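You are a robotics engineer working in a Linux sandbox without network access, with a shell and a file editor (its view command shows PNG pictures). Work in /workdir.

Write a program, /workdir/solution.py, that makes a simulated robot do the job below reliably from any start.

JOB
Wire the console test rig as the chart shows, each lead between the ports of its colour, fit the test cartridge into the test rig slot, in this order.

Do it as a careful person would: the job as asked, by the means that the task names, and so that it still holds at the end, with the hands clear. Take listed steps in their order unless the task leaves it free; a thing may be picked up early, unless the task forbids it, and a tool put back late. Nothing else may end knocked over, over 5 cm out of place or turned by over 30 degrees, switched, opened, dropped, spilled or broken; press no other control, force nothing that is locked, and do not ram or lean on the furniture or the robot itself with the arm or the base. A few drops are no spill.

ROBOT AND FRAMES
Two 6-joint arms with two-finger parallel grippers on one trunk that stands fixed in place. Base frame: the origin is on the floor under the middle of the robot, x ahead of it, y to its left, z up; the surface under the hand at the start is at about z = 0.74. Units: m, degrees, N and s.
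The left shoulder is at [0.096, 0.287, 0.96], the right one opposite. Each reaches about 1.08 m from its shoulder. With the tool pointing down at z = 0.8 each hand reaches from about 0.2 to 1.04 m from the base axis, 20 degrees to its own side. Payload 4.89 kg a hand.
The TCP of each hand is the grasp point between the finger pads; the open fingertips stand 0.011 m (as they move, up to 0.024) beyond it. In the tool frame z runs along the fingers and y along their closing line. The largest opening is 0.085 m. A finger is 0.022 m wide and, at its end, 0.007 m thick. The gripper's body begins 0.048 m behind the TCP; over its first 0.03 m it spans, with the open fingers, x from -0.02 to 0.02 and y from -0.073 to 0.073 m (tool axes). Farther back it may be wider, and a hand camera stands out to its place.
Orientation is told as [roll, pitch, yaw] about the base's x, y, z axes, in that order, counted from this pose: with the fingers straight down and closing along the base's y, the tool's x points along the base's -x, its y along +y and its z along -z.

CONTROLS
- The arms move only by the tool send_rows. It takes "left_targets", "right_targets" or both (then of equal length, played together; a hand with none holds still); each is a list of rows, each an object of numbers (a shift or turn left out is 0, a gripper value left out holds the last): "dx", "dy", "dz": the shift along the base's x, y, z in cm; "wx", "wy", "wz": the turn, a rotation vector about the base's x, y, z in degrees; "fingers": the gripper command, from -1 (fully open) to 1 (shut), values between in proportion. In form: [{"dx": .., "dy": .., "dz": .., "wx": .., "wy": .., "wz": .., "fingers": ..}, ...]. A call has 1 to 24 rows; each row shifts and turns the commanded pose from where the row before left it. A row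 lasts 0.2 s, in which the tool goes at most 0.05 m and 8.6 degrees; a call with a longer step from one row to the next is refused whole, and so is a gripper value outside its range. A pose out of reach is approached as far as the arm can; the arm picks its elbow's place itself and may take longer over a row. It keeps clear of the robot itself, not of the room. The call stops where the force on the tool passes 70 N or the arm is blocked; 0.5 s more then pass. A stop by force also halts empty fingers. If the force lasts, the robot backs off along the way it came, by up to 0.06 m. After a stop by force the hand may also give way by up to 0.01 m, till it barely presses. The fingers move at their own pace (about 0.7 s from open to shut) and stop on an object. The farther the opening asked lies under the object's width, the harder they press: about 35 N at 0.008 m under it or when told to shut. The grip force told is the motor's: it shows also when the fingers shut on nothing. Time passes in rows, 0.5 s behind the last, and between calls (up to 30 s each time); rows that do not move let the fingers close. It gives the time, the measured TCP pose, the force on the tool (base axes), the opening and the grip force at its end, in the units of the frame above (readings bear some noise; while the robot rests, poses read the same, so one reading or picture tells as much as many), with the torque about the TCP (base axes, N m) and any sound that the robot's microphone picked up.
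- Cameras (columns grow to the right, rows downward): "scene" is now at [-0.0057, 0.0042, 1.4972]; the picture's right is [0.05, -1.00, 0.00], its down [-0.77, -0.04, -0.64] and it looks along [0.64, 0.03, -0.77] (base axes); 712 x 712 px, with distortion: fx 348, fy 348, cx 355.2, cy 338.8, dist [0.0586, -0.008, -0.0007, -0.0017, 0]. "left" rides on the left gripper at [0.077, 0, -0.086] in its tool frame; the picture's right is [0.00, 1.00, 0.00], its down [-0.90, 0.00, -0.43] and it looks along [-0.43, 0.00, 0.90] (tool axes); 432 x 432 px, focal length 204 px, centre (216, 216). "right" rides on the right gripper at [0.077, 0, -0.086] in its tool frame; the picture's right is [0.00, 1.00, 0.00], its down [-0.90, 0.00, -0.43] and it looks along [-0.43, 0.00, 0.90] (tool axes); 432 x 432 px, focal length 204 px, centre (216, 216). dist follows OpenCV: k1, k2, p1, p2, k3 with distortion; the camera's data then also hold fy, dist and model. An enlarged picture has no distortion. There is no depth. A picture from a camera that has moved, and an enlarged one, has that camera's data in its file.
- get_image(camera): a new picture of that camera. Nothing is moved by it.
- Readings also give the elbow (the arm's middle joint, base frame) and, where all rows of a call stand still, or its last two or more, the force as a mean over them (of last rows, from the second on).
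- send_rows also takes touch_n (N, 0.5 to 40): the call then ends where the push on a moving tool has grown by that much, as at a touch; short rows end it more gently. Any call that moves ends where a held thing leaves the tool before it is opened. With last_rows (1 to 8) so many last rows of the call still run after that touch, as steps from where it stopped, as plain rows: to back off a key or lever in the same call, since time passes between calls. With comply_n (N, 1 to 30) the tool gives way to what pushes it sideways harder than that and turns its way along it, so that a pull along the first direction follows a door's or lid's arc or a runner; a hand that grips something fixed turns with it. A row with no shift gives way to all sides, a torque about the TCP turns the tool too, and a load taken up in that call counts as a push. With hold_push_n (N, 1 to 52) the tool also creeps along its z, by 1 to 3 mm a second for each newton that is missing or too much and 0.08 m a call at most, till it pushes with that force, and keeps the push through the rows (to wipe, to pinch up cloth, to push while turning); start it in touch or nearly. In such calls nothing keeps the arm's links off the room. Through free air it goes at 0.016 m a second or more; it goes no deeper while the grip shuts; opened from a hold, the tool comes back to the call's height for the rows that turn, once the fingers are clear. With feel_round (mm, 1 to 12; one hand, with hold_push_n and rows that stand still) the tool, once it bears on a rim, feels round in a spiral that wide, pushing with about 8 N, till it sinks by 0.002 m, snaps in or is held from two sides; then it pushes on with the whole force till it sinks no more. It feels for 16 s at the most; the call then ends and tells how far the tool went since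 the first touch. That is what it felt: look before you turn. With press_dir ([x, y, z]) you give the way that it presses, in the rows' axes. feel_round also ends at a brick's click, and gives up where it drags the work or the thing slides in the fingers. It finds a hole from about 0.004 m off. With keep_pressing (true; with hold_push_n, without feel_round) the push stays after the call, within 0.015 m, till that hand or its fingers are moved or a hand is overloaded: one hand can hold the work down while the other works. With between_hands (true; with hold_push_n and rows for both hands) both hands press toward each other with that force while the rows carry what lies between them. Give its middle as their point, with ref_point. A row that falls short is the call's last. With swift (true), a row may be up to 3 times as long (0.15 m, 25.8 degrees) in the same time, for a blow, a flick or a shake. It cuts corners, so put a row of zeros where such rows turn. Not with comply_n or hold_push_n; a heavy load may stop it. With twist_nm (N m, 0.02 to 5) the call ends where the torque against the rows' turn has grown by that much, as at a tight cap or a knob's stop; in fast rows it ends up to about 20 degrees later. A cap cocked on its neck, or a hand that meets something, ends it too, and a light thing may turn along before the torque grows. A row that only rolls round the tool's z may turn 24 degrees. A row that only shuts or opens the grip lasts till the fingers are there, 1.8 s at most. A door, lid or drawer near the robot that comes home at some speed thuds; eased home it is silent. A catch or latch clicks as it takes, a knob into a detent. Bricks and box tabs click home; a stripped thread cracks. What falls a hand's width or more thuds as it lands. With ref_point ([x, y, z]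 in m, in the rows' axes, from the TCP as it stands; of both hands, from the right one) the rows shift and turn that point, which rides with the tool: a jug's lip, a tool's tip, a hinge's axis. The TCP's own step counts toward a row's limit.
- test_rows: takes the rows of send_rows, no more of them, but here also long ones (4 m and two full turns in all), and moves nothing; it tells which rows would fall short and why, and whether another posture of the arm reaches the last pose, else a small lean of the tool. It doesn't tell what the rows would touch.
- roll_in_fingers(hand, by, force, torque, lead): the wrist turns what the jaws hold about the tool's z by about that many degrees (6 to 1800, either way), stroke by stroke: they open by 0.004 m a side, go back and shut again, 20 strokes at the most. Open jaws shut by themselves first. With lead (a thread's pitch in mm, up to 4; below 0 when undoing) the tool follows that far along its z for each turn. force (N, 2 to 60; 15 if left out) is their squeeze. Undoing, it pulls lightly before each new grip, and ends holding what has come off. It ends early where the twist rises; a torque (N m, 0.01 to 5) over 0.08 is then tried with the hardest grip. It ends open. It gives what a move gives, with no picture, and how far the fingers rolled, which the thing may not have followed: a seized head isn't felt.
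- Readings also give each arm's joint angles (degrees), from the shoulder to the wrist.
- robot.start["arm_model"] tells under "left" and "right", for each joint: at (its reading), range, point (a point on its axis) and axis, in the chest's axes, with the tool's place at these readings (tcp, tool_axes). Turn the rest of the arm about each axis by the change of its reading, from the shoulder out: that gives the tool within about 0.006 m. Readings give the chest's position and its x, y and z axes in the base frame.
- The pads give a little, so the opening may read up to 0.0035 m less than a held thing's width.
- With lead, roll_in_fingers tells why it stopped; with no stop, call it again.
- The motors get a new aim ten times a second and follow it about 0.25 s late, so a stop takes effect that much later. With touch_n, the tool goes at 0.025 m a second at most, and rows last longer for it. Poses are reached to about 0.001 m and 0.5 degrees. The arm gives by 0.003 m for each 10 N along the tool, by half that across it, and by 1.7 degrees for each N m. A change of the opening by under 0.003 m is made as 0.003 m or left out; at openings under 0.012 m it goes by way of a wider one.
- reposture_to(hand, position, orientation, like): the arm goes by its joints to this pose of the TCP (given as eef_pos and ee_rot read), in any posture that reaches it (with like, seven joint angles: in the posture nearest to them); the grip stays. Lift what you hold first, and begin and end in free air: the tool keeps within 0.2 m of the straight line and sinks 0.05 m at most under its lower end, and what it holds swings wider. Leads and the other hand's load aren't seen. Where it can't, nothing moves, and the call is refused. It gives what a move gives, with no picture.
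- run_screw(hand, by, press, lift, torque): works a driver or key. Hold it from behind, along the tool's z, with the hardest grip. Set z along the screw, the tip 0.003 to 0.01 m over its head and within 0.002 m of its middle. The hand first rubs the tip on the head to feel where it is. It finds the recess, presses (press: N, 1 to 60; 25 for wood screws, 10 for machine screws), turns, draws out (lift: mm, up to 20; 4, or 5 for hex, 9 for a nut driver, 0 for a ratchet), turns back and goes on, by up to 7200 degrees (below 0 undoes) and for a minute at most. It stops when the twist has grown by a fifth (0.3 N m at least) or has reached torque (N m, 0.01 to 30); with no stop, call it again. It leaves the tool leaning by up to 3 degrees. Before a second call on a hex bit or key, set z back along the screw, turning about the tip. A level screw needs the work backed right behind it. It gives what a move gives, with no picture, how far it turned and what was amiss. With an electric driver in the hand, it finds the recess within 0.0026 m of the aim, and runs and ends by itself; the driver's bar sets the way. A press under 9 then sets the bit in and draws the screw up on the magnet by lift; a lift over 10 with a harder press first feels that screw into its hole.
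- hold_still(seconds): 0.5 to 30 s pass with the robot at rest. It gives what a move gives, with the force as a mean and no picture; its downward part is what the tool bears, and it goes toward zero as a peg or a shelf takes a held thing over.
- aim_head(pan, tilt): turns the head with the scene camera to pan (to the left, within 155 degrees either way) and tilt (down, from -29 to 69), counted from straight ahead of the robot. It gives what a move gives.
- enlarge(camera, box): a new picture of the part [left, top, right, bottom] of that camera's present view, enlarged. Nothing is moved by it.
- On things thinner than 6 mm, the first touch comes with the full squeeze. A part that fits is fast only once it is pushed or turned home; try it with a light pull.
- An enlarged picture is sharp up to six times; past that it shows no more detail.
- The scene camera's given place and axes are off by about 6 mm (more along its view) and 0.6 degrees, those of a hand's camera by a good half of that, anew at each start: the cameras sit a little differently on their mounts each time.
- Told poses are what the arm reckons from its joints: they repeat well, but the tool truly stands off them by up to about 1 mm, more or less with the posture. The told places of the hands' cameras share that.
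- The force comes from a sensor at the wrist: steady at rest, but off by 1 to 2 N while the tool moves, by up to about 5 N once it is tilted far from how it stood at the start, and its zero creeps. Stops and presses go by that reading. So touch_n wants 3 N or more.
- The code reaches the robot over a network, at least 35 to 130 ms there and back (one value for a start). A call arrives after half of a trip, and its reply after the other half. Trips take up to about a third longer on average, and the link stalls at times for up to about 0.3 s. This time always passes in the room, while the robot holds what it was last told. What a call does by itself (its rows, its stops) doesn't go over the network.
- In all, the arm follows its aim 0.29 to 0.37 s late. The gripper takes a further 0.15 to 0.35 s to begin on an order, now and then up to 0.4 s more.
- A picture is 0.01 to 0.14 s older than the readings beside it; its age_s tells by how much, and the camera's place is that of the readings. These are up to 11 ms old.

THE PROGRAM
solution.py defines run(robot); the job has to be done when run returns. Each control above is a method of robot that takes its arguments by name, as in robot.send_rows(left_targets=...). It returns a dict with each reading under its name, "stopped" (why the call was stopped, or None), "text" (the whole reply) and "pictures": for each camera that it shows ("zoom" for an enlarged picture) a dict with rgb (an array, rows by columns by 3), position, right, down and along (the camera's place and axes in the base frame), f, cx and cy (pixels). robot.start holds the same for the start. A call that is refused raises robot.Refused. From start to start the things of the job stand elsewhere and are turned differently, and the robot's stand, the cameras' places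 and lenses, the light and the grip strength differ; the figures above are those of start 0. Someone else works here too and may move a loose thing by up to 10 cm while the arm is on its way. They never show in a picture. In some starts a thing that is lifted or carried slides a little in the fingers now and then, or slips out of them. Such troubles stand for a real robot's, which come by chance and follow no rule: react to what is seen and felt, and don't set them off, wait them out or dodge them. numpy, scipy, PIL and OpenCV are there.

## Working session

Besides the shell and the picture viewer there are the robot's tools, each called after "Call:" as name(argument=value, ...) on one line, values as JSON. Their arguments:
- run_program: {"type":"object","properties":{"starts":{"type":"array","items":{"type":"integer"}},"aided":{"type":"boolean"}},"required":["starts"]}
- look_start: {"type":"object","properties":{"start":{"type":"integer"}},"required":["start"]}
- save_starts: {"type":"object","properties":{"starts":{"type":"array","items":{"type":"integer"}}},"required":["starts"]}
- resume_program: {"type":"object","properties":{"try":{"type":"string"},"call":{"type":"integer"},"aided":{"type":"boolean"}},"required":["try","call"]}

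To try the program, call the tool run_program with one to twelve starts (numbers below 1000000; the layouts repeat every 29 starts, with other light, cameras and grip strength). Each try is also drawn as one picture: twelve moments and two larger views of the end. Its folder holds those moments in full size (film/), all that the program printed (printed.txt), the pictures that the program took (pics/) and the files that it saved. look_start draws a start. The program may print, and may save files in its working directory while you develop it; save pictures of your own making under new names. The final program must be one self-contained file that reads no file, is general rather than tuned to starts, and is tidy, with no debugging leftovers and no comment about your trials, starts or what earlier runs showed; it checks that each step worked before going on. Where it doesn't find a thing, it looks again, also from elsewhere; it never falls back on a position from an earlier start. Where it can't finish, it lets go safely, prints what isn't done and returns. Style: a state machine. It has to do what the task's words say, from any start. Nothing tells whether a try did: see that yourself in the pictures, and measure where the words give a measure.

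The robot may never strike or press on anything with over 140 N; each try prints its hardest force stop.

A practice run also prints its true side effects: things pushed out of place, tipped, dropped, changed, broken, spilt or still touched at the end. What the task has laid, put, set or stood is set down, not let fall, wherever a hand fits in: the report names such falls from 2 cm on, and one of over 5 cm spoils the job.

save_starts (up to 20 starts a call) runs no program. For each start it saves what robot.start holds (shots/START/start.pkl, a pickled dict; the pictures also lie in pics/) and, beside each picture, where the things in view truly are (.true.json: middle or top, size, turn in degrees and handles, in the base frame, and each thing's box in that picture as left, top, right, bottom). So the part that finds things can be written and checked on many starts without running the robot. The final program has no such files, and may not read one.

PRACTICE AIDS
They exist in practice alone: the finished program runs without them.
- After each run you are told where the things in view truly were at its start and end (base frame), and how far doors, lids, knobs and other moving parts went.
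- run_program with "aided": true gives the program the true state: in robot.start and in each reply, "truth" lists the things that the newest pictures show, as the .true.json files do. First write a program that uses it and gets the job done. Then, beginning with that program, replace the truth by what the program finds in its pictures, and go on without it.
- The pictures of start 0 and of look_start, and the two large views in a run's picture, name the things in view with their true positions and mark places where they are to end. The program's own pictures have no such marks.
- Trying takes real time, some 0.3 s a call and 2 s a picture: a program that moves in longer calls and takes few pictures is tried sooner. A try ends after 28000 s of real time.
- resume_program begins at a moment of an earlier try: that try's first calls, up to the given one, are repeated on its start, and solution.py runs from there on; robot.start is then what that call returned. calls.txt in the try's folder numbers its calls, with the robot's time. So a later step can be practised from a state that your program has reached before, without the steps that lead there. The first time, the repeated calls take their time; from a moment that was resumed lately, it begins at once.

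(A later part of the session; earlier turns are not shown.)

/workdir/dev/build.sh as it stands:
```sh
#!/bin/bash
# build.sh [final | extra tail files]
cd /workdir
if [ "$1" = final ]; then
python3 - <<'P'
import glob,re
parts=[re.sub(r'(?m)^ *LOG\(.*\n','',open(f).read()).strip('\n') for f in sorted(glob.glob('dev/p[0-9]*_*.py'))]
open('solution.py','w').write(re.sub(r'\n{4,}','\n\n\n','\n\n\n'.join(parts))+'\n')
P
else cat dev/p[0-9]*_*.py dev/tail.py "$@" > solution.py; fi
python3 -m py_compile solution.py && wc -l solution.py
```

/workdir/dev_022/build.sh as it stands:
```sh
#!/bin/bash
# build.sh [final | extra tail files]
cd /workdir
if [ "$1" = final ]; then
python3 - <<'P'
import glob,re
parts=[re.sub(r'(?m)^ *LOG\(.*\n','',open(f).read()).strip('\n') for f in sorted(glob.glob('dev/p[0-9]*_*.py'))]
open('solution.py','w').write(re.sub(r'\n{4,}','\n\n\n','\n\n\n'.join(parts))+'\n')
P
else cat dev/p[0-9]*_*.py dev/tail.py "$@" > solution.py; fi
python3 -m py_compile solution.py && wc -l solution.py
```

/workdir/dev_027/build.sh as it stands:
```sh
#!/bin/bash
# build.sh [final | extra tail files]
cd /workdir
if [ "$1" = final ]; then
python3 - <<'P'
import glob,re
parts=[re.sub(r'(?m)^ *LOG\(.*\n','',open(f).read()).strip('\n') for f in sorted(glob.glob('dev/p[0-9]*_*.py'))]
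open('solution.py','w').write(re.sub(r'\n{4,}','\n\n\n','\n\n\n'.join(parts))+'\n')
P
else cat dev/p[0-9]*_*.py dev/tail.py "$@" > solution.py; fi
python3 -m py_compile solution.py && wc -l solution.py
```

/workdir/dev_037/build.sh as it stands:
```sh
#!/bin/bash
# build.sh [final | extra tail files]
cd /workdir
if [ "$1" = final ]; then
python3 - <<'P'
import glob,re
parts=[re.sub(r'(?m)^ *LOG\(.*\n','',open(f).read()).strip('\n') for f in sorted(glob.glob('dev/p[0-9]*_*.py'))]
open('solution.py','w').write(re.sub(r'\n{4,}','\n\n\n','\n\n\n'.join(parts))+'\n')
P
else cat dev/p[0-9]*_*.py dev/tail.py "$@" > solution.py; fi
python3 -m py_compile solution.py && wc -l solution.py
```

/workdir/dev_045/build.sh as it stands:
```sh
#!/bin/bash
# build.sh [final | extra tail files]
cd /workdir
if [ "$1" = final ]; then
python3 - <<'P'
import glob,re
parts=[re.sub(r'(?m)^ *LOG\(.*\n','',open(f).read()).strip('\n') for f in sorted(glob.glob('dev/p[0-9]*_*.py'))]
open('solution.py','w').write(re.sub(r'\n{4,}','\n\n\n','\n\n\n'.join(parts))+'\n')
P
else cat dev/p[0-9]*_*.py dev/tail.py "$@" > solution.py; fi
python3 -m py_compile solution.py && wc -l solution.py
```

Call:
run_program(starts=[710,711,714,715,716,718,719,720,721,722,723,724], aided=true)

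```text
start 710: the program ran to its end; ended at 639 s after 369 calls; force stops 0; side effects: none; picture: runs/048_start710/film.png
truly, at the start (base frame, m): patch lead middle [0.52, 0.381, 0.743]; power plug middle [0.598, 0.436, 0.746], turned -68.0 degrees; power plug middle [0.614, 0.397, 0.746], turned -68.0 degrees; patch lead middle [0.494, 0.511, 0.743]; phono plug middle [0.587, 0.526, 0.746], turned -94.0 degrees; phono plug middle [0.585, 0.484, 0.746], turned -94.0 degrees; patch lead middle [0.756, 0.505, 0.743]; phono plug middle [0.85, 0.492, 0.746], turned -111.0 degrees; phono plug middle [0.835, 0.452, 0.746], turned -111.0 degrees; patch lead middle [0.543, -0.585, 0.743]; phono plug middle [0.628, -0.542, 0.746], turned -76.0 degrees; phono plug middle [0.638, -0.583, 0.746], turned -76.0 degrees; patch lead middle [0.64, -0.541, 0.743]; monitor plug middle [0.727, -0.586, 0.746], turned -105.0 degrees; test cartridge middle [0.619, 0.318, 0.785], turned 2.0 degrees; test rig slot middle [0.651, 0.057, 0.823], turned -88.0 degrees
truly, at the end (base frame, m): patch lead middle [0.491, 0.179, 0.772]; power plug middle [0.581, 0.13, 0.784], turned -89.0 degrees; power plug middle [0.578, 0.222, 0.784], turned 92.0 degrees; patch lead middle [0.52, -0.108, 0.775]; phono plug middle [0.59, -0.193, 0.784], turned -90.0 degrees; phono plug middle [0.585, -0.021, 0.784], turned -87.0 degrees; patch lead middle [0.505, -0.02, 0.766]; phono plug middle [0.582, 0.07, 0.784], turned -88.0 degrees; phono plug middle [0.587, -0.103, 0.784], turned -89.0 degrees; patch lead middle [0.507, -0.065, 0.762]; phono plug middle [0.583, 0.024, 0.783], turned -87.0 degrees; phono plug middle [0.588, -0.148, 0.784], turned -89.0 degrees; patch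 lead middle [0.504, -0.312, 0.78]; monitor plug middle [0.597, -0.36, 0.784], turned 91.0 degrees; monitor plug middle [0.594, -0.247, 0.784], turned -88.0 degrees; test cartridge middle [0.651, 0.057, 0.847], turned -89.0 degrees
Done: the rig is wired and the cartridge is fitted.
{'survey': 1, 'find_plug': 11, 'sight_plug': 10, 'take_plug': 10, 'push_plug': 10, 'find_cartridge': 5, 'stand_cartridge': 2}

start 711: the program ran to its end; ended at 656 s after 356 calls; force stops 0; side effects: none; picture: runs/048_start711/film.png
truly, at the start (base frame, m): patch lead middle [0.611, 0.549, 0.743]; power plug middle [0.707, 0.541, 0.746], turned -108.0 degrees; power plug middle [0.694, 0.501, 0.746], turned -108.0 degrees; patch lead middle [0.614, 0.61, 0.743]; phono plug middle [0.708, 0.625, 0.746], turned -93.0 degrees; phono plug middle [0.706, 0.583, 0.746], turned -93.0 degrees; patch lead middle [0.841, 0.49, 0.743]; phono plug middle [0.929, 0.485, 0.746], turned -93.0 degrees; phono plug middle [0.927, 0.444, 0.746], turned -93.0 degrees; patch lead middle [0.715, -0.48, 0.743]; phono plug middle [0.807, -0.456, 0.746], turned -88.0 degrees; phono plug middle [0.808, -0.498, 0.746], turned -88.0 degrees; patch lead middle [0.509, -0.54, 0.742]; monitor plug middle [0.602, -0.507, 0.746], turned -83.0 degrees; monitor plug middle [0.607, -0.549, 0.746], turned -83.0 degrees; test cartridge middle [0.76, 0.431, 0.785], turned 1.0 degrees
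truly, at the end (base frame, m): patch lead middle [0.631, 0.288, 0.762]; power plug middle [0.719, 0.335, 0.783], turned -89.0 degrees; power plug middle [0.72, 0.244, 0.784], turned -89.0 degrees; patch lead middle [0.646, 0.006, 0.762]; phono plug middle [0.722, 0.093, 0.784], turned -89.0 degrees; phono plug middle [0.725, -0.079, 0.784], turned -90.0 degrees; patch lead middle [0.644, 0.101, 0.766]; phono plug middle [0.721, 0.183, 0.784], turned -88.0 degrees; phono plug middle [0.724, 0.011, 0.784], turned -90.0 degrees; patch lead middle [0.683, 0.052, 0.776]; phono plug middle [0.724, -0.034, 0.784], turned -89.0 degrees; phono plug middle [0.721, 0.139, 0.784], turned -91.0 degrees; patch lead middle [0.655, -0.177, 0.776]; monitor plug middle [0.73, -0.246, 0.784], turned -90.0 degrees; monitor plug middle [0.728, -0.133, 0.784], turned -89.0 degrees; test cartridge middle [0.79, 0.169, 0.848], turned -89.0 degrees
Done: the rig is wired and the cartridge is fitted.
{'survey': 1, 'find_plug': 10, 'sight_plug': 10, 'take_plug': 10, 'push_plug': 11, 'find_cartridge': 4, 'stand_cartridge': 1}

start 714: the program ran to its end; ended at 621 s after 353 calls; force stops 0; side effects: none; picture: runs/048_start714/film.png
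truly, at the start (base frame, m): patch lead middle [0.607, 0.415, 0.743]; power plug middle [0.694, 0.456, 0.746], turned -77.0 degrees; power plug middle [0.703, 0.415, 0.746], turned -77.0 degrees; patch lead middle [0.674, 0.509, 0.743]; phono plug middle [0.768, 0.527, 0.746], turned -92.0 degrees; phono plug middle [0.766, 0.485, 0.746], turned -92.0 degrees; patch lead middle [0.877, 0.442, 0.743]; phono plug middle [0.967, 0.472, 0.746], turned -84.0 degrees; phono plug middle [0.971, 0.43, 0.746], turned -84.0 degrees; patch lead middle [0.729, -0.588, 0.743]; phono plug middle [0.802, -0.526, 0.746], turned -62.0 degrees; phono plug middle [0.821, -0.563, 0.746], turned -62.0 degrees; patch lead middle [0.779, -0.638, 0.743]; monitor plug middle [0.873, -0.613, 0.746], turned -87.0 degrees; monitor plug middle [0.875, -0.655, 0.746], turned -87.0 degrees; test cartridge middle [0.81, 0.346, 0.785], turned 1.0 degrees
truly, at the end (base frame, m): patch lead middle [0.68, 0.202, 0.763]; power plug middle [0.768, 0.25, 0.784], turned -89.0 degrees; power plug middle [0.77, 0.158, 0.784], turned -89.0 degrees; patch lead middle [0.695, -0.08, 0.762]; phono plug middle [0.771, 0.008, 0.784], turned -88.0 degrees; phono plug middle [0.774, -0.165, 0.784], turned -90.0 degrees; patch lead middle [0.692, 0.009, 0.765]; phono plug middle [0.77, 0.098, 0.784], turned -88.0 degrees; phono plug middle [0.773, -0.075, 0.784], turned -90.0 degrees; patch lead middle [0.727, -0.033, 0.775]; phono plug middle [0.773, -0.12, 0.784], turned -89.0 degrees; phono plug middle [0.771, 0.053, 0.784], turned -90.0 degrees; patch lead middle [0.688, -0.271, 0.778]; monitor plug middle [0.779, -0.332, 0.784], turned -89.0 degrees; monitor plug middle [0.777, -0.219, 0.784], turned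 91.0 degrees; test cartridge middle [0.839, 0.084, 0.847], turned -89.0 degrees
Done: the rig is wired and the cartridge is fitted.
{'survey': 1, 'find_plug': 10, 'sight_plug': 10, 'take_plug': 10, 'push_plug': 10, 'find_cartridge': 4, 'stand_cartridge': 1}

start 715: the program ran to its end; ended at 571 s after 332 calls; force stops 0; side effects: none; picture: runs/048_start715/film.png
truly, at the start (base frame, m): patch lead middle [0.609, 0.481, 0.743]; power plug middle [0.701, 0.507, 0.746], turned -87.0 degrees; power plug middle [0.703, 0.465, 0.746], turned -87.0 degrees; patch lead middle [0.507, 0.566, 0.742]; phono plug middle [0.602, 0.572, 0.746], turned -99.0 degrees; phono plug middle [0.596, 0.531, 0.746], turned -98.0 degrees; patch lead middle [0.879, 0.478, 0.743]; phono plug middle [0.97, 0.505, 0.746], turned -86.0 degrees; phono plug middle [0.973, 0.463, 0.746], turned -86.0 degrees; patch lead middle [0.617, -0.54, 0.743]; phono plug middle [0.696, -0.486, 0.746], turned -69.0 degrees; phono plug middle [0.712, -0.525, 0.746], turned -69.0 degrees; patch lead middle [0.716, -0.582, 0.743]; monitor plug middle [0.812, -0.564, 0.746], turned -92.0 degrees; monitor plug middle [0.811, -0.606, 0.746], turned -92.0 degrees; test cartridge middle [0.752, 0.379, 0.785], turned -4.0 degrees
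truly, at the end (base frame, m): patch lead middle [0.61, 0.249, 0.762]; power plug middle [0.702, 0.288, 0.783], turned -94.0 degrees; power plug middle [0.694, 0.196, 0.783], turned -94.0 degrees; patch lead middle [0.598, -0.034, 0.762]; phono plug middle [0.683, 0.046, 0.783], turned -93.0 degrees; phono plug middle [0.67, -0.126, 0.784], turned -95.0 degrees; patch lead middle [0.603, 0.056, 0.766]; phono plug middle [0.69, 0.136, 0.784], turned -94.0 degrees; phono plug middle [0.676, -0.036, 0.784], turned -96.0 degrees; patch lead middle [0.641, 0.009, 0.776]; phono plug middle [0.673, -0.081, 0.783], turned -94.0 degrees; phono plug middle [0.686, 0.092, 0.784], turned -96.0 degrees; patch lead middle [0.624, -0.218, 0.761]; monitor plug middle [0.659, -0.292, 0.784], turned -95.0 degrees; monitor plug middle [0.668, -0.18, 0.784], turned -95.0 degrees; test cartridge middle [0.757, 0.116, 0.847], turned -95.0 degrees
Done: the rig is wired and the cartridge is fitted.
{'survey': 1, 'find_plug': 10, 'sight_plug': 10, 'take_plug': 10, 'push_plug': 10, 'find_cartridge': 3}

start 716: the program ran to its end; ended at 676 s after 392 calls; force stops 0; side effects: none; picture: runs/048_start716/film.png
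truly, at the start (base frame, m): patch lead middle [0.602, 0.442, 0.743]; power plug middle [0.694, 0.436, 0.746], turned -105.0 degrees; power plug middle [0.688, 0.393, 0.746], turned -109.0 degrees; patch lead middle [0.58, 0.535, 0.743]; phono plug middle [0.68, 0.526, 0.746], turned -100.0 degrees; phono plug middle [0.658, 0.494, 0.746], turned -105.0 degrees; patch lead middle [0.825, 0.423, 0.743]; phono plug middle [0.899, 0.483, 0.746], turned -63.0 degrees; phono plug middle [0.918, 0.446, 0.746], turned -63.0 degrees; patch lead middle [0.69, -0.557, 0.743]; phono plug middle [0.784, -0.538, 0.746], turned -91.0 degrees; phono plug middle [0.783, -0.58, 0.746], turned -91.0 degrees; patch lead middle [0.54, -0.631, 0.743]; monitor plug middle [0.636, -0.61, 0.746], turned -90.0 degrees; monitor plug middle [0.636, -0.652, 0.746], turned -90.0 degrees; test cartridge middle [0.767, 0.309, 0.785], turned 0.0 degrees
truly, at the end (base frame, m): patch lead middle [0.634, 0.168, 0.762]; power plug middle [0.723, 0.214, 0.784], turned -90.0 degrees; power plug middle [0.722, 0.122, 0.784], turned -91.0 degrees; patch lead middle [0.643, -0.114, 0.762]; phono plug middle [0.721, -0.029, 0.784], turned -89.0 degrees; phono plug middle [0.72, -0.201, 0.784], turned -92.0 degrees; patch lead middle [0.642, -0.024, 0.767]; phono plug middle [0.722, 0.062, 0.784], turned -90.0 degrees; phono plug middle [0.721, -0.111, 0.784], turned -91.0 degrees; patch lead middle [0.641, -0.07, 0.763]; phono plug middle [0.721, 0.016, 0.783], turned -89.0 degrees; phono plug middle [0.72, -0.156, 0.784], turned -92.0 degrees; patch lead middle [0.674, -0.293, 0.767]; monitor plug middle [0.722, -0.368, 0.784], turned -91.0 degrees; monitor plug middle [0.722, -0.255, 0.784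], turned -90.0 degrees; test cartridge middle [0.79, 0.046, 0.847], turned -90.0 degrees
Done: the rig is wired and the cartridge is fitted.
{'survey': 1, 'find_plug': 11, 'sight_plug': 10, 'take_plug': 10, 'push_plug': 14, 'unplug': 1, 'find_cartridge': 3}

start 718: the program ran to its end; ended at 624 s after 368 calls; force stops 0; side effects: none; picture: runs/048_start718/film.png
truly, at the start (base frame, m): patch lead middle [0.43, 0.463, 0.739]; power plug middle [0.522, 0.487, 0.746], turned -88.0 degrees; power plug middle [0.524, 0.446, 0.746], turned -88.0 degrees; patch lead middle [0.556, 0.551, 0.743]; phono plug middle [0.648, 0.572, 0.746], turned -90.0 degrees; phono plug middle [0.648, 0.53, 0.746], turned -90.0 degrees; patch lead middle [0.877, 0.43, 0.743]; phono plug middle [0.967, 0.46, 0.746], turned -84.0 degrees; phono plug middle [0.971, 0.419, 0.746], turned -84.0 degrees; patch lead middle [0.541, -0.513, 0.743]; phono plug middle [0.635, -0.496, 0.746], turned -92.0 degrees; phono plug middle [0.633, -0.538, 0.746], turned -92.0 degrees; patch lead middle [0.557, -0.593, 0.743]; monitor plug middle [0.652, -0.569, 0.746], turned -88.0 degrees; monitor plug middle [0.653, -0.611, 0.746], turned -88.0 degrees; test cartridge middle [0.678, 0.401, 0.785], turned 1.0 degrees
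truly, at the end (base frame, m): patch lead middle [0.548, 0.258, 0.764]; power plug middle [0.636, 0.306, 0.784], turned -89.0 degrees; power plug middle [0.637, 0.214, 0.784], turned -90.0 degrees; patch lead middle [0.561, -0.023, 0.763]; phono plug middle [0.638, 0.064, 0.784], turned -89.0 degrees; phono plug middle [0.64, -0.109, 0.784], turned -91.0 degrees; patch lead middle [0.559, 0.066, 0.766]; phono plug middle [0.637, 0.154, 0.784], turned -89.0 degrees; phono plug middle [0.639, -0.019, 0.784], turned -91.0 degrees; patch lead middle [0.606, 0.014, 0.784]; phono plug middle [0.64, -0.064, 0.784], turned -90.0 degrees; phono plug middle [0.638, 0.109, 0.784], turned -90.0 degrees; patch lead middle [0.572, -0.205, 0.776]; monitor plug middle [0.644, -0.276, 0.784], turned -90.0 degrees; monitor plug middle [0.643, -0.163, 0.784], turned -90.0 degrees; test cartridge middle [0.707, 0.14, 0.847], turned -89.0 degrees
Done: the rig is wired and the cartridge is fitted.
{'survey': 1, 'find_plug': 10, 'sight_plug': 10, 'take_plug': 10, 'push_plug': 13, 'find_cartridge': 3}

start 719: the program ran to its end; ended at 556 s after 332 calls; force stops 0; side effects: none; picture: runs/048_start719/film.png
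truly, at the start (base frame, m): patch lead middle [0.629, 0.539, 0.743]; power plug middle [0.724, 0.552, 0.746], turned -95.0 degrees; power plug middle [0.72, 0.51, 0.746], turned -95.0 degrees; patch lead middle [0.644, 0.597, 0.743]; phono plug middle [0.735, 0.625, 0.746], turned -86.0 degrees; phono plug middle [0.738, 0.583, 0.746], turned -86.0 degrees; patch lead middle [0.987, 0.521, 0.743]; phono plug middle [1.079, 0.497, 0.746], turned -117.0 degrees; phono plug middle [1.059, 0.459, 0.746], turned -117.0 degrees; patch lead middle [0.582, -0.49, 0.743]; phono plug middle [0.657, -0.431, 0.746], turned -64.0 degrees; phono plug middle [0.675, -0.468, 0.746], turned -64.0 degrees; patch lead middle [0.664, -0.543, 0.743]; monitor plug middle [0.759, -0.519, 0.746], turned -88.0 degrees; monitor plug middle [0.76, -0.561, 0.746], turned -88.0 degrees; test cartridge middle [0.783, 0.414, 0.785], turned 3.0 degrees
truly, at the end (base frame, m): patch lead middle [0.658, 0.267, 0.762]; power plug middle [0.744, 0.317, 0.784], turned -87.0 degrees; power plug middle [0.748, 0.225, 0.783], turned -87.0 degrees; patch lead middle [0.681, -0.015, 0.764]; phono plug middle [0.755, 0.075, 0.784], turned -86.0 degrees; phono plug middle [0.764, -0.097, 0.784], turned -88.0 degrees; patch lead middle [0.675, 0.07, 0.772]; phono plug middle [0.751, 0.165, 0.784], turned -86.0 degrees; phono plug middle [0.759, -0.008, 0.784], turned -88.0 degrees; patch lead middle [0.68, 0.038, 0.774]; phono plug middle [0.762, -0.052, 0.784], turned -89.0 degrees; phono plug middle [0.753, 0.12, 0.783], turned 94.0 degrees; patch lead middle [0.73, -0.196, 0.762]; monitor plug middle [0.774, -0.264, 0.784], turned -87.0 degrees; monitor plug middle [0.769, -0.151, 0.784], turned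 -88.0 degrees; test cartridge middle [0.821, 0.153, 0.847], turned -87.0 degrees
Done: the rig is wired and the cartridge is fitted.
{'survey': 1, 'find_plug': 10, 'sight_plug': 10, 'take_plug': 10, 'push_plug': 10, 'find_cartridge': 3}

start 720: the program ran to its end; ended at 611 s after 348 calls; force stops 0; side effects: none; picture: runs/048_start720/film.png
truly, at the start (base frame, m): patch lead middle [0.514, 0.382, 0.743]; power plug middle [0.607, 0.401, 0.746], turned -91.0 degrees; power plug middle [0.607, 0.359, 0.746], turned -91.0 degrees; patch lead middle [0.506, 0.451, 0.743]; phono plug middle [0.598, 0.472, 0.746], turned -90.0 degrees; phono plug middle [0.598, 0.43, 0.746], turned -90.0 degrees; patch lead middle [0.775, 0.351, 0.743]; phono plug middle [0.868, 0.363, 0.746], turned -92.0 degrees; phono plug middle [0.866, 0.321, 0.746], turned -92.0 degrees; patch lead middle [0.506, -0.58, 0.748]; phono plug middle [0.597, -0.576, 0.746], turned -95.0 degrees; phono plug middle [0.594, -0.618, 0.746], turned -95.0 degrees; patch lead middle [0.434, -0.587, 0.743]; monitor plug middle [0.529, -0.565, 0.746], turned -89.0 degrees; monitor plug middle [0.53, -0.607, 0.746], turned -89.0 degrees; test cartridge middle [0.663, 0.296, 0.785], turned -2.0 degrees
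truly, at the end (base frame, m): patch lead middle [0.526, 0.159, 0.762]; power plug middle [0.616, 0.202, 0.784], turned -92.0 degrees; power plug middle [0.613, 0.11, 0.784], turned -92.0 degrees; patch lead middle [0.537, -0.121, 0.781]; phono plug middle [0.602, -0.212, 0.784], turned -94.0 degrees; phono plug middle [0.608, -0.04, 0.784], turned -91.0 degrees; patch lead middle [0.527, -0.033, 0.772]; phono plug middle [0.611, 0.05, 0.784], turned -91.0 degrees; phono plug middle [0.605, -0.122, 0.784], turned -92.0 degrees; patch lead middle [0.527, -0.072, 0.766]; phono plug middle [0.603, -0.167, 0.783], turned -92.0 degrees; phono plug middle [0.609, 0.005, 0.784], turned 88.0 degrees; patch lead middle [0.511, -0.32, 0.763]; monitor plug middle [0.602, -0.267, 0.784], turned -92.0 degrees; monitor plug middle [0.598, -0.379, 0.784], turned -92.0 degrees; test cartridge middle [0.679, 0.033, 0.847], turned -92.0 degrees
Done: the rig is wired and the cartridge is fitted.
{'survey': 1, 'find_plug': 11, 'sight_plug': 10, 'take_plug': 10, 'push_plug': 10, 'find_cartridge': 4, 'stand_cartridge': 1}

start 721: the program ran to its end; ended at 697 s after 388 calls; force stops 0; side effects: none; picture: runs/048_start721/film.png
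truly, at the start (base frame, m): patch lead middle [0.471, 0.437, 0.743]; power plug middle [0.556, 0.483, 0.746], turned -75.0 degrees; power plug middle [0.567, 0.442, 0.746], turned -75.0 degrees; patch lead middle [0.553, 0.561, 0.743]; phono plug middle [0.647, 0.575, 0.746], turned -94.0 degrees; phono plug middle [0.644, 0.533, 0.746], turned -94.0 degrees; patch lead middle [0.854, 0.433, 0.743]; phono plug middle [0.944, 0.404, 0.746], turned -120.0 degrees; phono plug middle [0.923, 0.368, 0.746], turned -120.0 degrees; patch lead middle [0.493, -0.493, 0.743]; phono plug middle [0.588, -0.484, 0.746], turned -97.0 degrees; phono plug middle [0.582, -0.526, 0.746], turned -97.0 degrees; patch lead middle [0.63, -0.552, 0.743]; monitor plug middle [0.723, -0.518, 0.746], turned -87.0 degrees; monitor plug middle [0.726, -0.56, 0.746], turned -87.0 degrees; test cartridge middle [0.7, 0.373, 0.785], turned -3.0 degrees
truly, at the end (base frame, m): patch lead middle [0.56, 0.24, 0.763]; power plug middle [0.651, 0.28, 0.784], turned -94.0 degrees; power plug middle [0.646, 0.189, 0.784], turned -94.0 degrees; patch lead middle [0.553, -0.043, 0.764]; phono plug middle [0.636, 0.039, 0.784], turned -93.0 degrees; phono plug middle [0.626, -0.134, 0.784], turned -94.0 degrees; patch lead middle [0.555, 0.042, 0.775]; phono plug middle [0.642, 0.128, 0.784], turned -93.0 degrees; phono plug middle [0.631, -0.044, 0.784], turned -94.0 degrees; patch lead middle [0.559, 0.012, 0.771]; phono plug middle [0.628, -0.089, 0.784], turned -95.0 degrees; phono plug middle [0.639, 0.084, 0.784], turned 86.0 degrees; patch lead middle [0.583, -0.226, 0.762]; monitor plug middle [0.618, -0.301, 0.784], turned -94.0 degrees; monitor plug middle [0.625, -0.188, 0.784], turned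 -94.0 degrees; test cartridge middle [0.71, 0.11, 0.847], turned -94.0 degrees
Done: the rig is wired and the cartridge is fitted.
{'survey': 1, 'find_plug': 10, 'sight_plug': 10, 'take_plug': 10, 'push_plug': 10, 'find_cartridge': 6, 'stand_cartridge': 3}

start 722: the program ran to its end; ended at 610 s after 357 calls; force stops 0; side effects: none; picture: runs/048_start722/film.png
truly, at the start (base frame, m): patch lead middle [0.497, 0.442, 0.743]; power plug middle [0.593, 0.44, 0.746], turned -101.0 degrees; power plug middle [0.583, 0.403, 0.746], turned -104.0 degrees; patch lead middle [0.506, 0.505, 0.743]; phono plug middle [0.599, 0.52, 0.746], turned -92.0 degrees; phono plug middle [0.598, 0.482, 0.746], turned -95.0 degrees; patch lead middle [0.687, 0.454, 0.743]; phono plug middle [0.782, 0.446, 0.746], turned -108.0 degrees; phono plug middle [0.769, 0.406, 0.746], turned -108.0 degrees; patch lead middle [0.397, -0.489, 0.741]; phono plug middle [0.49, -0.514, 0.746], turned -117.0 degrees; phono plug middle [0.471, -0.551, 0.746], turned -117.0 degrees; patch lead middle [0.586, -0.624, 0.743]; monitor plug middle [0.682, -0.604, 0.746], turned -90.0 degrees; monitor plug middle [0.682, -0.646, 0.746], turned -90.0 degrees; test cartridge middle [0.636, 0.326, 0.785], turned 1.0 degrees
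truly, at the end (base frame, m): patch lead middle [0.507, 0.183, 0.763]; power plug middle [0.595, 0.23, 0.784], turned -89.0 degrees; power plug middle [0.597, 0.138, 0.784], turned -89.0 degrees; patch lead middle [0.523, -0.099, 0.763]; phono plug middle [0.599, -0.012, 0.784], turned -88.0 degrees; phono plug middle [0.603, -0.184, 0.784], turned -90.0 degrees; patch lead middle [0.518, -0.015, 0.775]; phono plug middle [0.598, 0.078, 0.784], turned -88.0 degrees; phono plug middle [0.601, -0.094, 0.784], turned -89.0 degrees; patch lead middle [0.524, -0.043, 0.771]; phono plug middle [0.602, -0.139, 0.784], turned -90.0 degrees; phono plug middle [0.598, 0.033, 0.784], turned 91.0 degrees; patch lead middle [0.567, -0.281, 0.763]; monitor plug middle [0.609, -0.351, 0.784], turned -89.0 degrees; monitor plug middle [0.606, -0.238, 0.784], turned -89.0 degrees; test cartridge middle [0.667, 0.065, 0.847], turned -89.0 degrees
Done: the rig is wired and the cartridge is fitted.
{'survey': 1, 'find_plug': 10, 'sight_plug': 10, 'take_plug': 10, 'push_plug': 10, 'find_cartridge': 4, 'stand_cartridge': 1}

start 723: the program ran to its end; ended at 643 s after 356 calls; force stops 0; side effects: none; picture: runs/048_start723/film.png
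truly, at the start (base frame, m): patch lead middle [0.401, 0.317, 0.742]; power plug middle [0.466, 0.387, 0.746], turned -56.0 degrees; power plug middle [0.489, 0.352, 0.746], turned -56.0 degrees; patch lead middle [0.506, 0.451, 0.743]; phono plug middle [0.598, 0.472, 0.746], turned -90.0 degrees; phono plug middle [0.598, 0.43, 0.746], turned -90.0 degrees; patch lead middle [0.733, 0.333, 0.743]; phono plug middle [0.8, 0.309, 0.746], turned -89.0 degrees; phono plug middle [0.801, 0.267, 0.746], turned -89.0 degrees; patch lead middle [0.534, -0.645, 0.743]; phono plug middle [0.624, -0.612, 0.746], turned -83.0 degrees; phono plug middle [0.629, -0.654, 0.746], turned -83.0 degrees; patch lead middle [0.603, -0.648, 0.744]; monitor plug middle [0.693, -0.605, 0.746], turned -82.0 degrees; monitor plug middle [0.699, -0.647, 0.746], turned -82.0 degrees; test cartridge middle [0.644, 0.293, 0.785], turned -4.0 degrees
truly, at the end (base frame, m): patch lead middle [0.503, 0.162, 0.763]; power plug middle [0.595, 0.201, 0.784], turned -94.0 degrees; power plug middle [0.588, 0.11, 0.784], turned -94.0 degrees; patch lead middle [0.493, -0.12, 0.763]; phono plug middle [0.577, -0.04, 0.784], turned -94.0 degrees; phono plug middle [0.564, -0.212, 0.784], turned -95.0 degrees; patch lead middle [0.501, -0.021, 0.773]; phono plug middle [0.583, 0.049, 0.784], turned -93.0 degrees; phono plug middle [0.571, -0.123, 0.784], turned -94.0 degrees; patch lead middle [0.495, -0.072, 0.774]; phono plug middle [0.567, -0.167, 0.784], turned -95.0 degrees; phono plug middle [0.58, 0.005, 0.784], turned 87.0 degrees; patch lead middle [0.519, -0.312, 0.763]; monitor plug middle [0.555, -0.379, 0.784], turned -94.0 degrees; monitor plug middle [0.563, -0.267, 0.784],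 turned -95.0 degrees; test cartridge middle [0.651, 0.03, 0.847], turned -94.0 degrees
Done: the rig is wired and the cartridge is fitted.
{'survey': 1, 'find_plug': 11, 'sight_plug': 10, 'take_plug': 10, 'push_plug': 11, 'unplug': 1, 'find_cartridge': 3}

start 724: the program ran to its end; ended at 648 s after 358 calls; force stops 0; side effects: none; picture: runs/048_start724/film.png
truly, at the start (base frame, m): patch lead middle [0.55, 0.623, 0.741]; power plug middle [0.641, 0.592, 0.746], turned -118.0 degrees; power plug middle [0.619, 0.557, 0.746], turned -122.0 degrees; patch lead middle [0.642, 0.65, 0.743]; phono plug middle [0.734, 0.674, 0.746], turned -88.0 degrees; phono plug middle [0.736, 0.632, 0.746], turned -88.0 degrees; patch lead middle [0.963, 0.57, 0.743]; phono plug middle [1.053, 0.601, 0.746], turned -84.0 degrees; patch lead middle [0.579, -0.422, 0.743]; phono plug middle [0.662, -0.373, 0.746], turned -72.0 degrees; phono plug middle [0.675, -0.413, 0.746], turned -72.0 degrees; patch lead middle [0.765, -0.445, 0.743]; monitor plug middle [0.858, -0.413, 0.746], turned -83.0 degrees; monitor plug middle [0.863, -0.454, 0.746], turned -83.0 degrees; test cartridge middle [0.792, 0.497, 0.785], turned -1.0 degrees; test rig slot middle [0.814, 0.235, 0.823], turned -91.0 degrees
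truly, at the end (base frame, m): patch lead middle [0.656, 0.361, 0.776]; power plug middle [0.747, 0.31, 0.784], turned -90.0 degrees; power plug middle [0.748, 0.402, 0.784], turned 91.0 degrees; patch lead middle [0.666, 0.075, 0.763]; phono plug middle [0.745, 0.16, 0.784], turned -90.0 degrees; phono plug middle [0.744, -0.012, 0.784], turned -92.0 degrees; patch lead middle [0.666, 0.164, 0.766]; phono plug middle [0.746, 0.25, 0.784], turned -90.0 degrees; phono plug middle [0.744, 0.078, 0.784], turned -91.0 degrees; patch lead middle [0.709, 0.121, 0.779]; phono plug middle [0.744, 0.032, 0.784], turned -91.0 degrees; phono plug middle [0.746, 0.206, 0.784], turned -92.0 degrees; patch lead middle [0.654, -0.117, 0.782]; monitor plug middle [0.744, -0.18, 0.784], turned -91.0 degrees; monitor plug middle [0.746, -0.067, 0.784], turned 90.0 degrees; test cartridge middle [0.815, 0.235, 0.847], turned -90.0 degrees
Done: the rig is wired and the cartridge is fitted.
{'survey': 1, 'find_plug': 10, 'sight_plug': 10, 'take_plug': 10, 'push_plug': 10, 'find_cartridge': 5, 'stand_cartridge': 1}
```

```bash
cd /workdir && dev/build.sh final && md5sum solution.py solution_045.py tmp/solution_next.py; wc -l solution.py; awk 'length>120' solution.py | wc -l; grep -n -i "truth\|LOG\|open(\|pickle\|debug\|start 0\|trial" solution.py; diff solution.py solution_045.py
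```

```text
1769 solution.py
3cc4e8eb65b9a38b9276f61c7469403a  solution.py
671b89efa3d8fbd5d34823fec1779fa4  solution_045.py
3cc4e8eb65b9a38b9276f61c7469403a  tmp/solution_next.py
1769 solution.py
0
229:    mask = cv2.morphologyEx(mask.astype(np.uint8), cv2.MORPH_OPEN, np.ones((3, 3), np.uint8))
320:    dark = cv2.morphologyEx(dark, cv2.MORPH_OPEN, disc(3))
514:        wide = cv2.morphologyEx(other, cv2.MORPH_OPEN, disc(31))
515:        self.clutter = (cv2.morphologyEx(other, cv2.MORPH_OPEN, disc(3)) > wide) & self.seen
556:        return cv2.morphologyEx(mask, cv2.MORPH_OPEN, disc(3))
673:        return np.where(miss > 0, np.sqrt(np.log1p(miss ** 2)), miss / (1 + miss ** 2) ** 0.25)
616c616
< ABOVE_LABEL = ((-0.006, -0.024, 0.023), (-0.006, 0.024, 0.033))
---
> ABOVE_LABEL = ((-0.006, -0.024, 0.027), (-0.006, 0.024, 0.028))
638,640c638,640
<         grids = (self.places(box_points(part, 12)).reshape(-1, 12, 3) for part in (LABEL, ABOVE_LABEL, BELOW_LABEL))
<         label, above, below = (view.sample(view.colours["purple"], grid).mean(axis=0) for grid in grids)
<         return min(above.max(), below.mean()) - label.mean()
---
>         label, *round_it = (view.sample(view.colours["purple"], self.places(box_points(part, 12))[None]).mean()
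>                             for part in (LABEL, ABOVE_LABEL, BELOW_LABEL))
>         return min(round_it) - label
1726,1728d1725
<         if self.holds_cartridge():
<             hand.settle()
<             hand.move(over)
1730a1728,1729
>         hand.settle()
>         hand.move(over)
```

```bash
cd /workdir && cp solution.py solution_049.py && rm -rf dev_049 && cp -r dev dev_049 && sed -n 1690,1769p solution.py
```

```text
        if not hand.move(grasp.pose, touch_n=4):
            hand.move(hand.pose.backed_off(0.002))
        hand.grip(0.0)
        self.grasp = grasp
        short = (grasp.pose.position - hand.actual.position) @ grasp.pose.axes[:, 2]
        if not self.holds_cartridge() or short > 0.008:
            return self.release_cartridge(self.find_cartridge)
        grasp.foot = (grasp.pose.carries(grasp.foot) - hand.actual.position) @ hand.actual.axes * (1, 0, 1)
        return self.stand_cartridge if grasp.slot_yaw is None else self.push_cartridge

    def holds_cartridge(self):
        return abs(self.hand.width - self.grasp.width) < 0.004

    def release_cartridge(self, next_state):
        """Open the fingers and draw them clear, then go on with the given state."""
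        hand = self.hand
        hand.grip(self.grasp.opening)
        self.grasp = None
        self.cartridge_place = point(*hand.pose.carries(0.04 * Z)[:2], PORT_Z)
        hand.move(hand.pose.backed_off(0.05), speed=0.06)
        return next_state

    def stand_cartridge(self):
        """Stand the cartridge on the bench beside the rig, to take it anew from there."""
        hand, pose = self.hand, self.standing_pose(self.grasp)
        hand.travel(pose.shifted(0.025 * Z), speed=0.1)
        if self.holds_cartridge():
            hand.move(pose.shifted(-0.008 * Z), speed=0.01, touch_n=4)
        return self.release_cartridge(self.find_cartridge)

    def push_cartridge(self):
        """Carry the cartridge to the slot and push it home: straight at first, and after a miss by feel."""
        hand, grasp = self.hand, self.grasp
        over = hand.within_wrist_range(grasp.standing(SLOT + 0.02 * Z, grasp.slot_yaw))
        lifted = hand.pose.shifted(0.02 * Z).at_least(over.position[2])
        hand.move(lifted, Pose(lifted.position, over.yaw), over, speed=0.1)
        if self.holds_cartridge():
            hand.settle()
            hand.move(over)
        if not self.holds_cartridge():
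            return self.release_cartridge(self.find_cartridge)
        hand.sounds = ""
        hand.move(over.shifted(-(0.02 + SLOT_DEPTH + 0.009) * Z), speed=0.01, touch_n=24)
        if "snap" not in hand.sounds and self.holds_cartridge():
            hand.move(hand.actual.shifted(0.003 * Z), speed=0.02)
            hand.feel_in(-Z, 26)
        if hand.is_fast(Z):
            hand.press_home(-Z)
            return self.release_cartridge(self.check_cartridge)
        hand.move(over, speed=0.03)
        return self.stand_cartridge if self.holds_cartridge() else self.release_cartridge(self.find_cartridge)

    def check_cartridge(self):
        """See from the front that the cartridge stands in the slot and shows its label."""
        fitted = Cartridge(SLOT + (CARTRIDGE_SIZE[2] / 2 - SLOT_DEPTH) * Z, np.eye(3))
        for pitch in (35, 50):
            self.hand.travel(self.hand.viewpoint(fitted.middle, 0.24, 0.0, pitch), opening=MAX_OPENING)
            contrast = fitted.label_contrast(self.hand.look(fitted.middle, 130))
            if contrast > 0.35:
                return self.finish
        return self.find_cartridge

    # ---- the end

    def finish(self):
        self.use(None)
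        print("Done: the rig is wired and the cartridge is fitted.")
        for colour in self.doubts:
            print(f"Not confirmed: a plug of the {colour} lead still looks loose.")

    def give_up(self):
        """Tell what is left, let go safely and clear the hands away."""
        left = [f"the {lead.colour} lead" for lead in self.leads if lead.free_ports] + ["the cartridge"]
        print(f"Stopped, as {self.trouble}. Not done: {', '.join(left)}.")
        self.empty_hand()
        self.use(None)


def run(robot):
    Job(robot).run()
```

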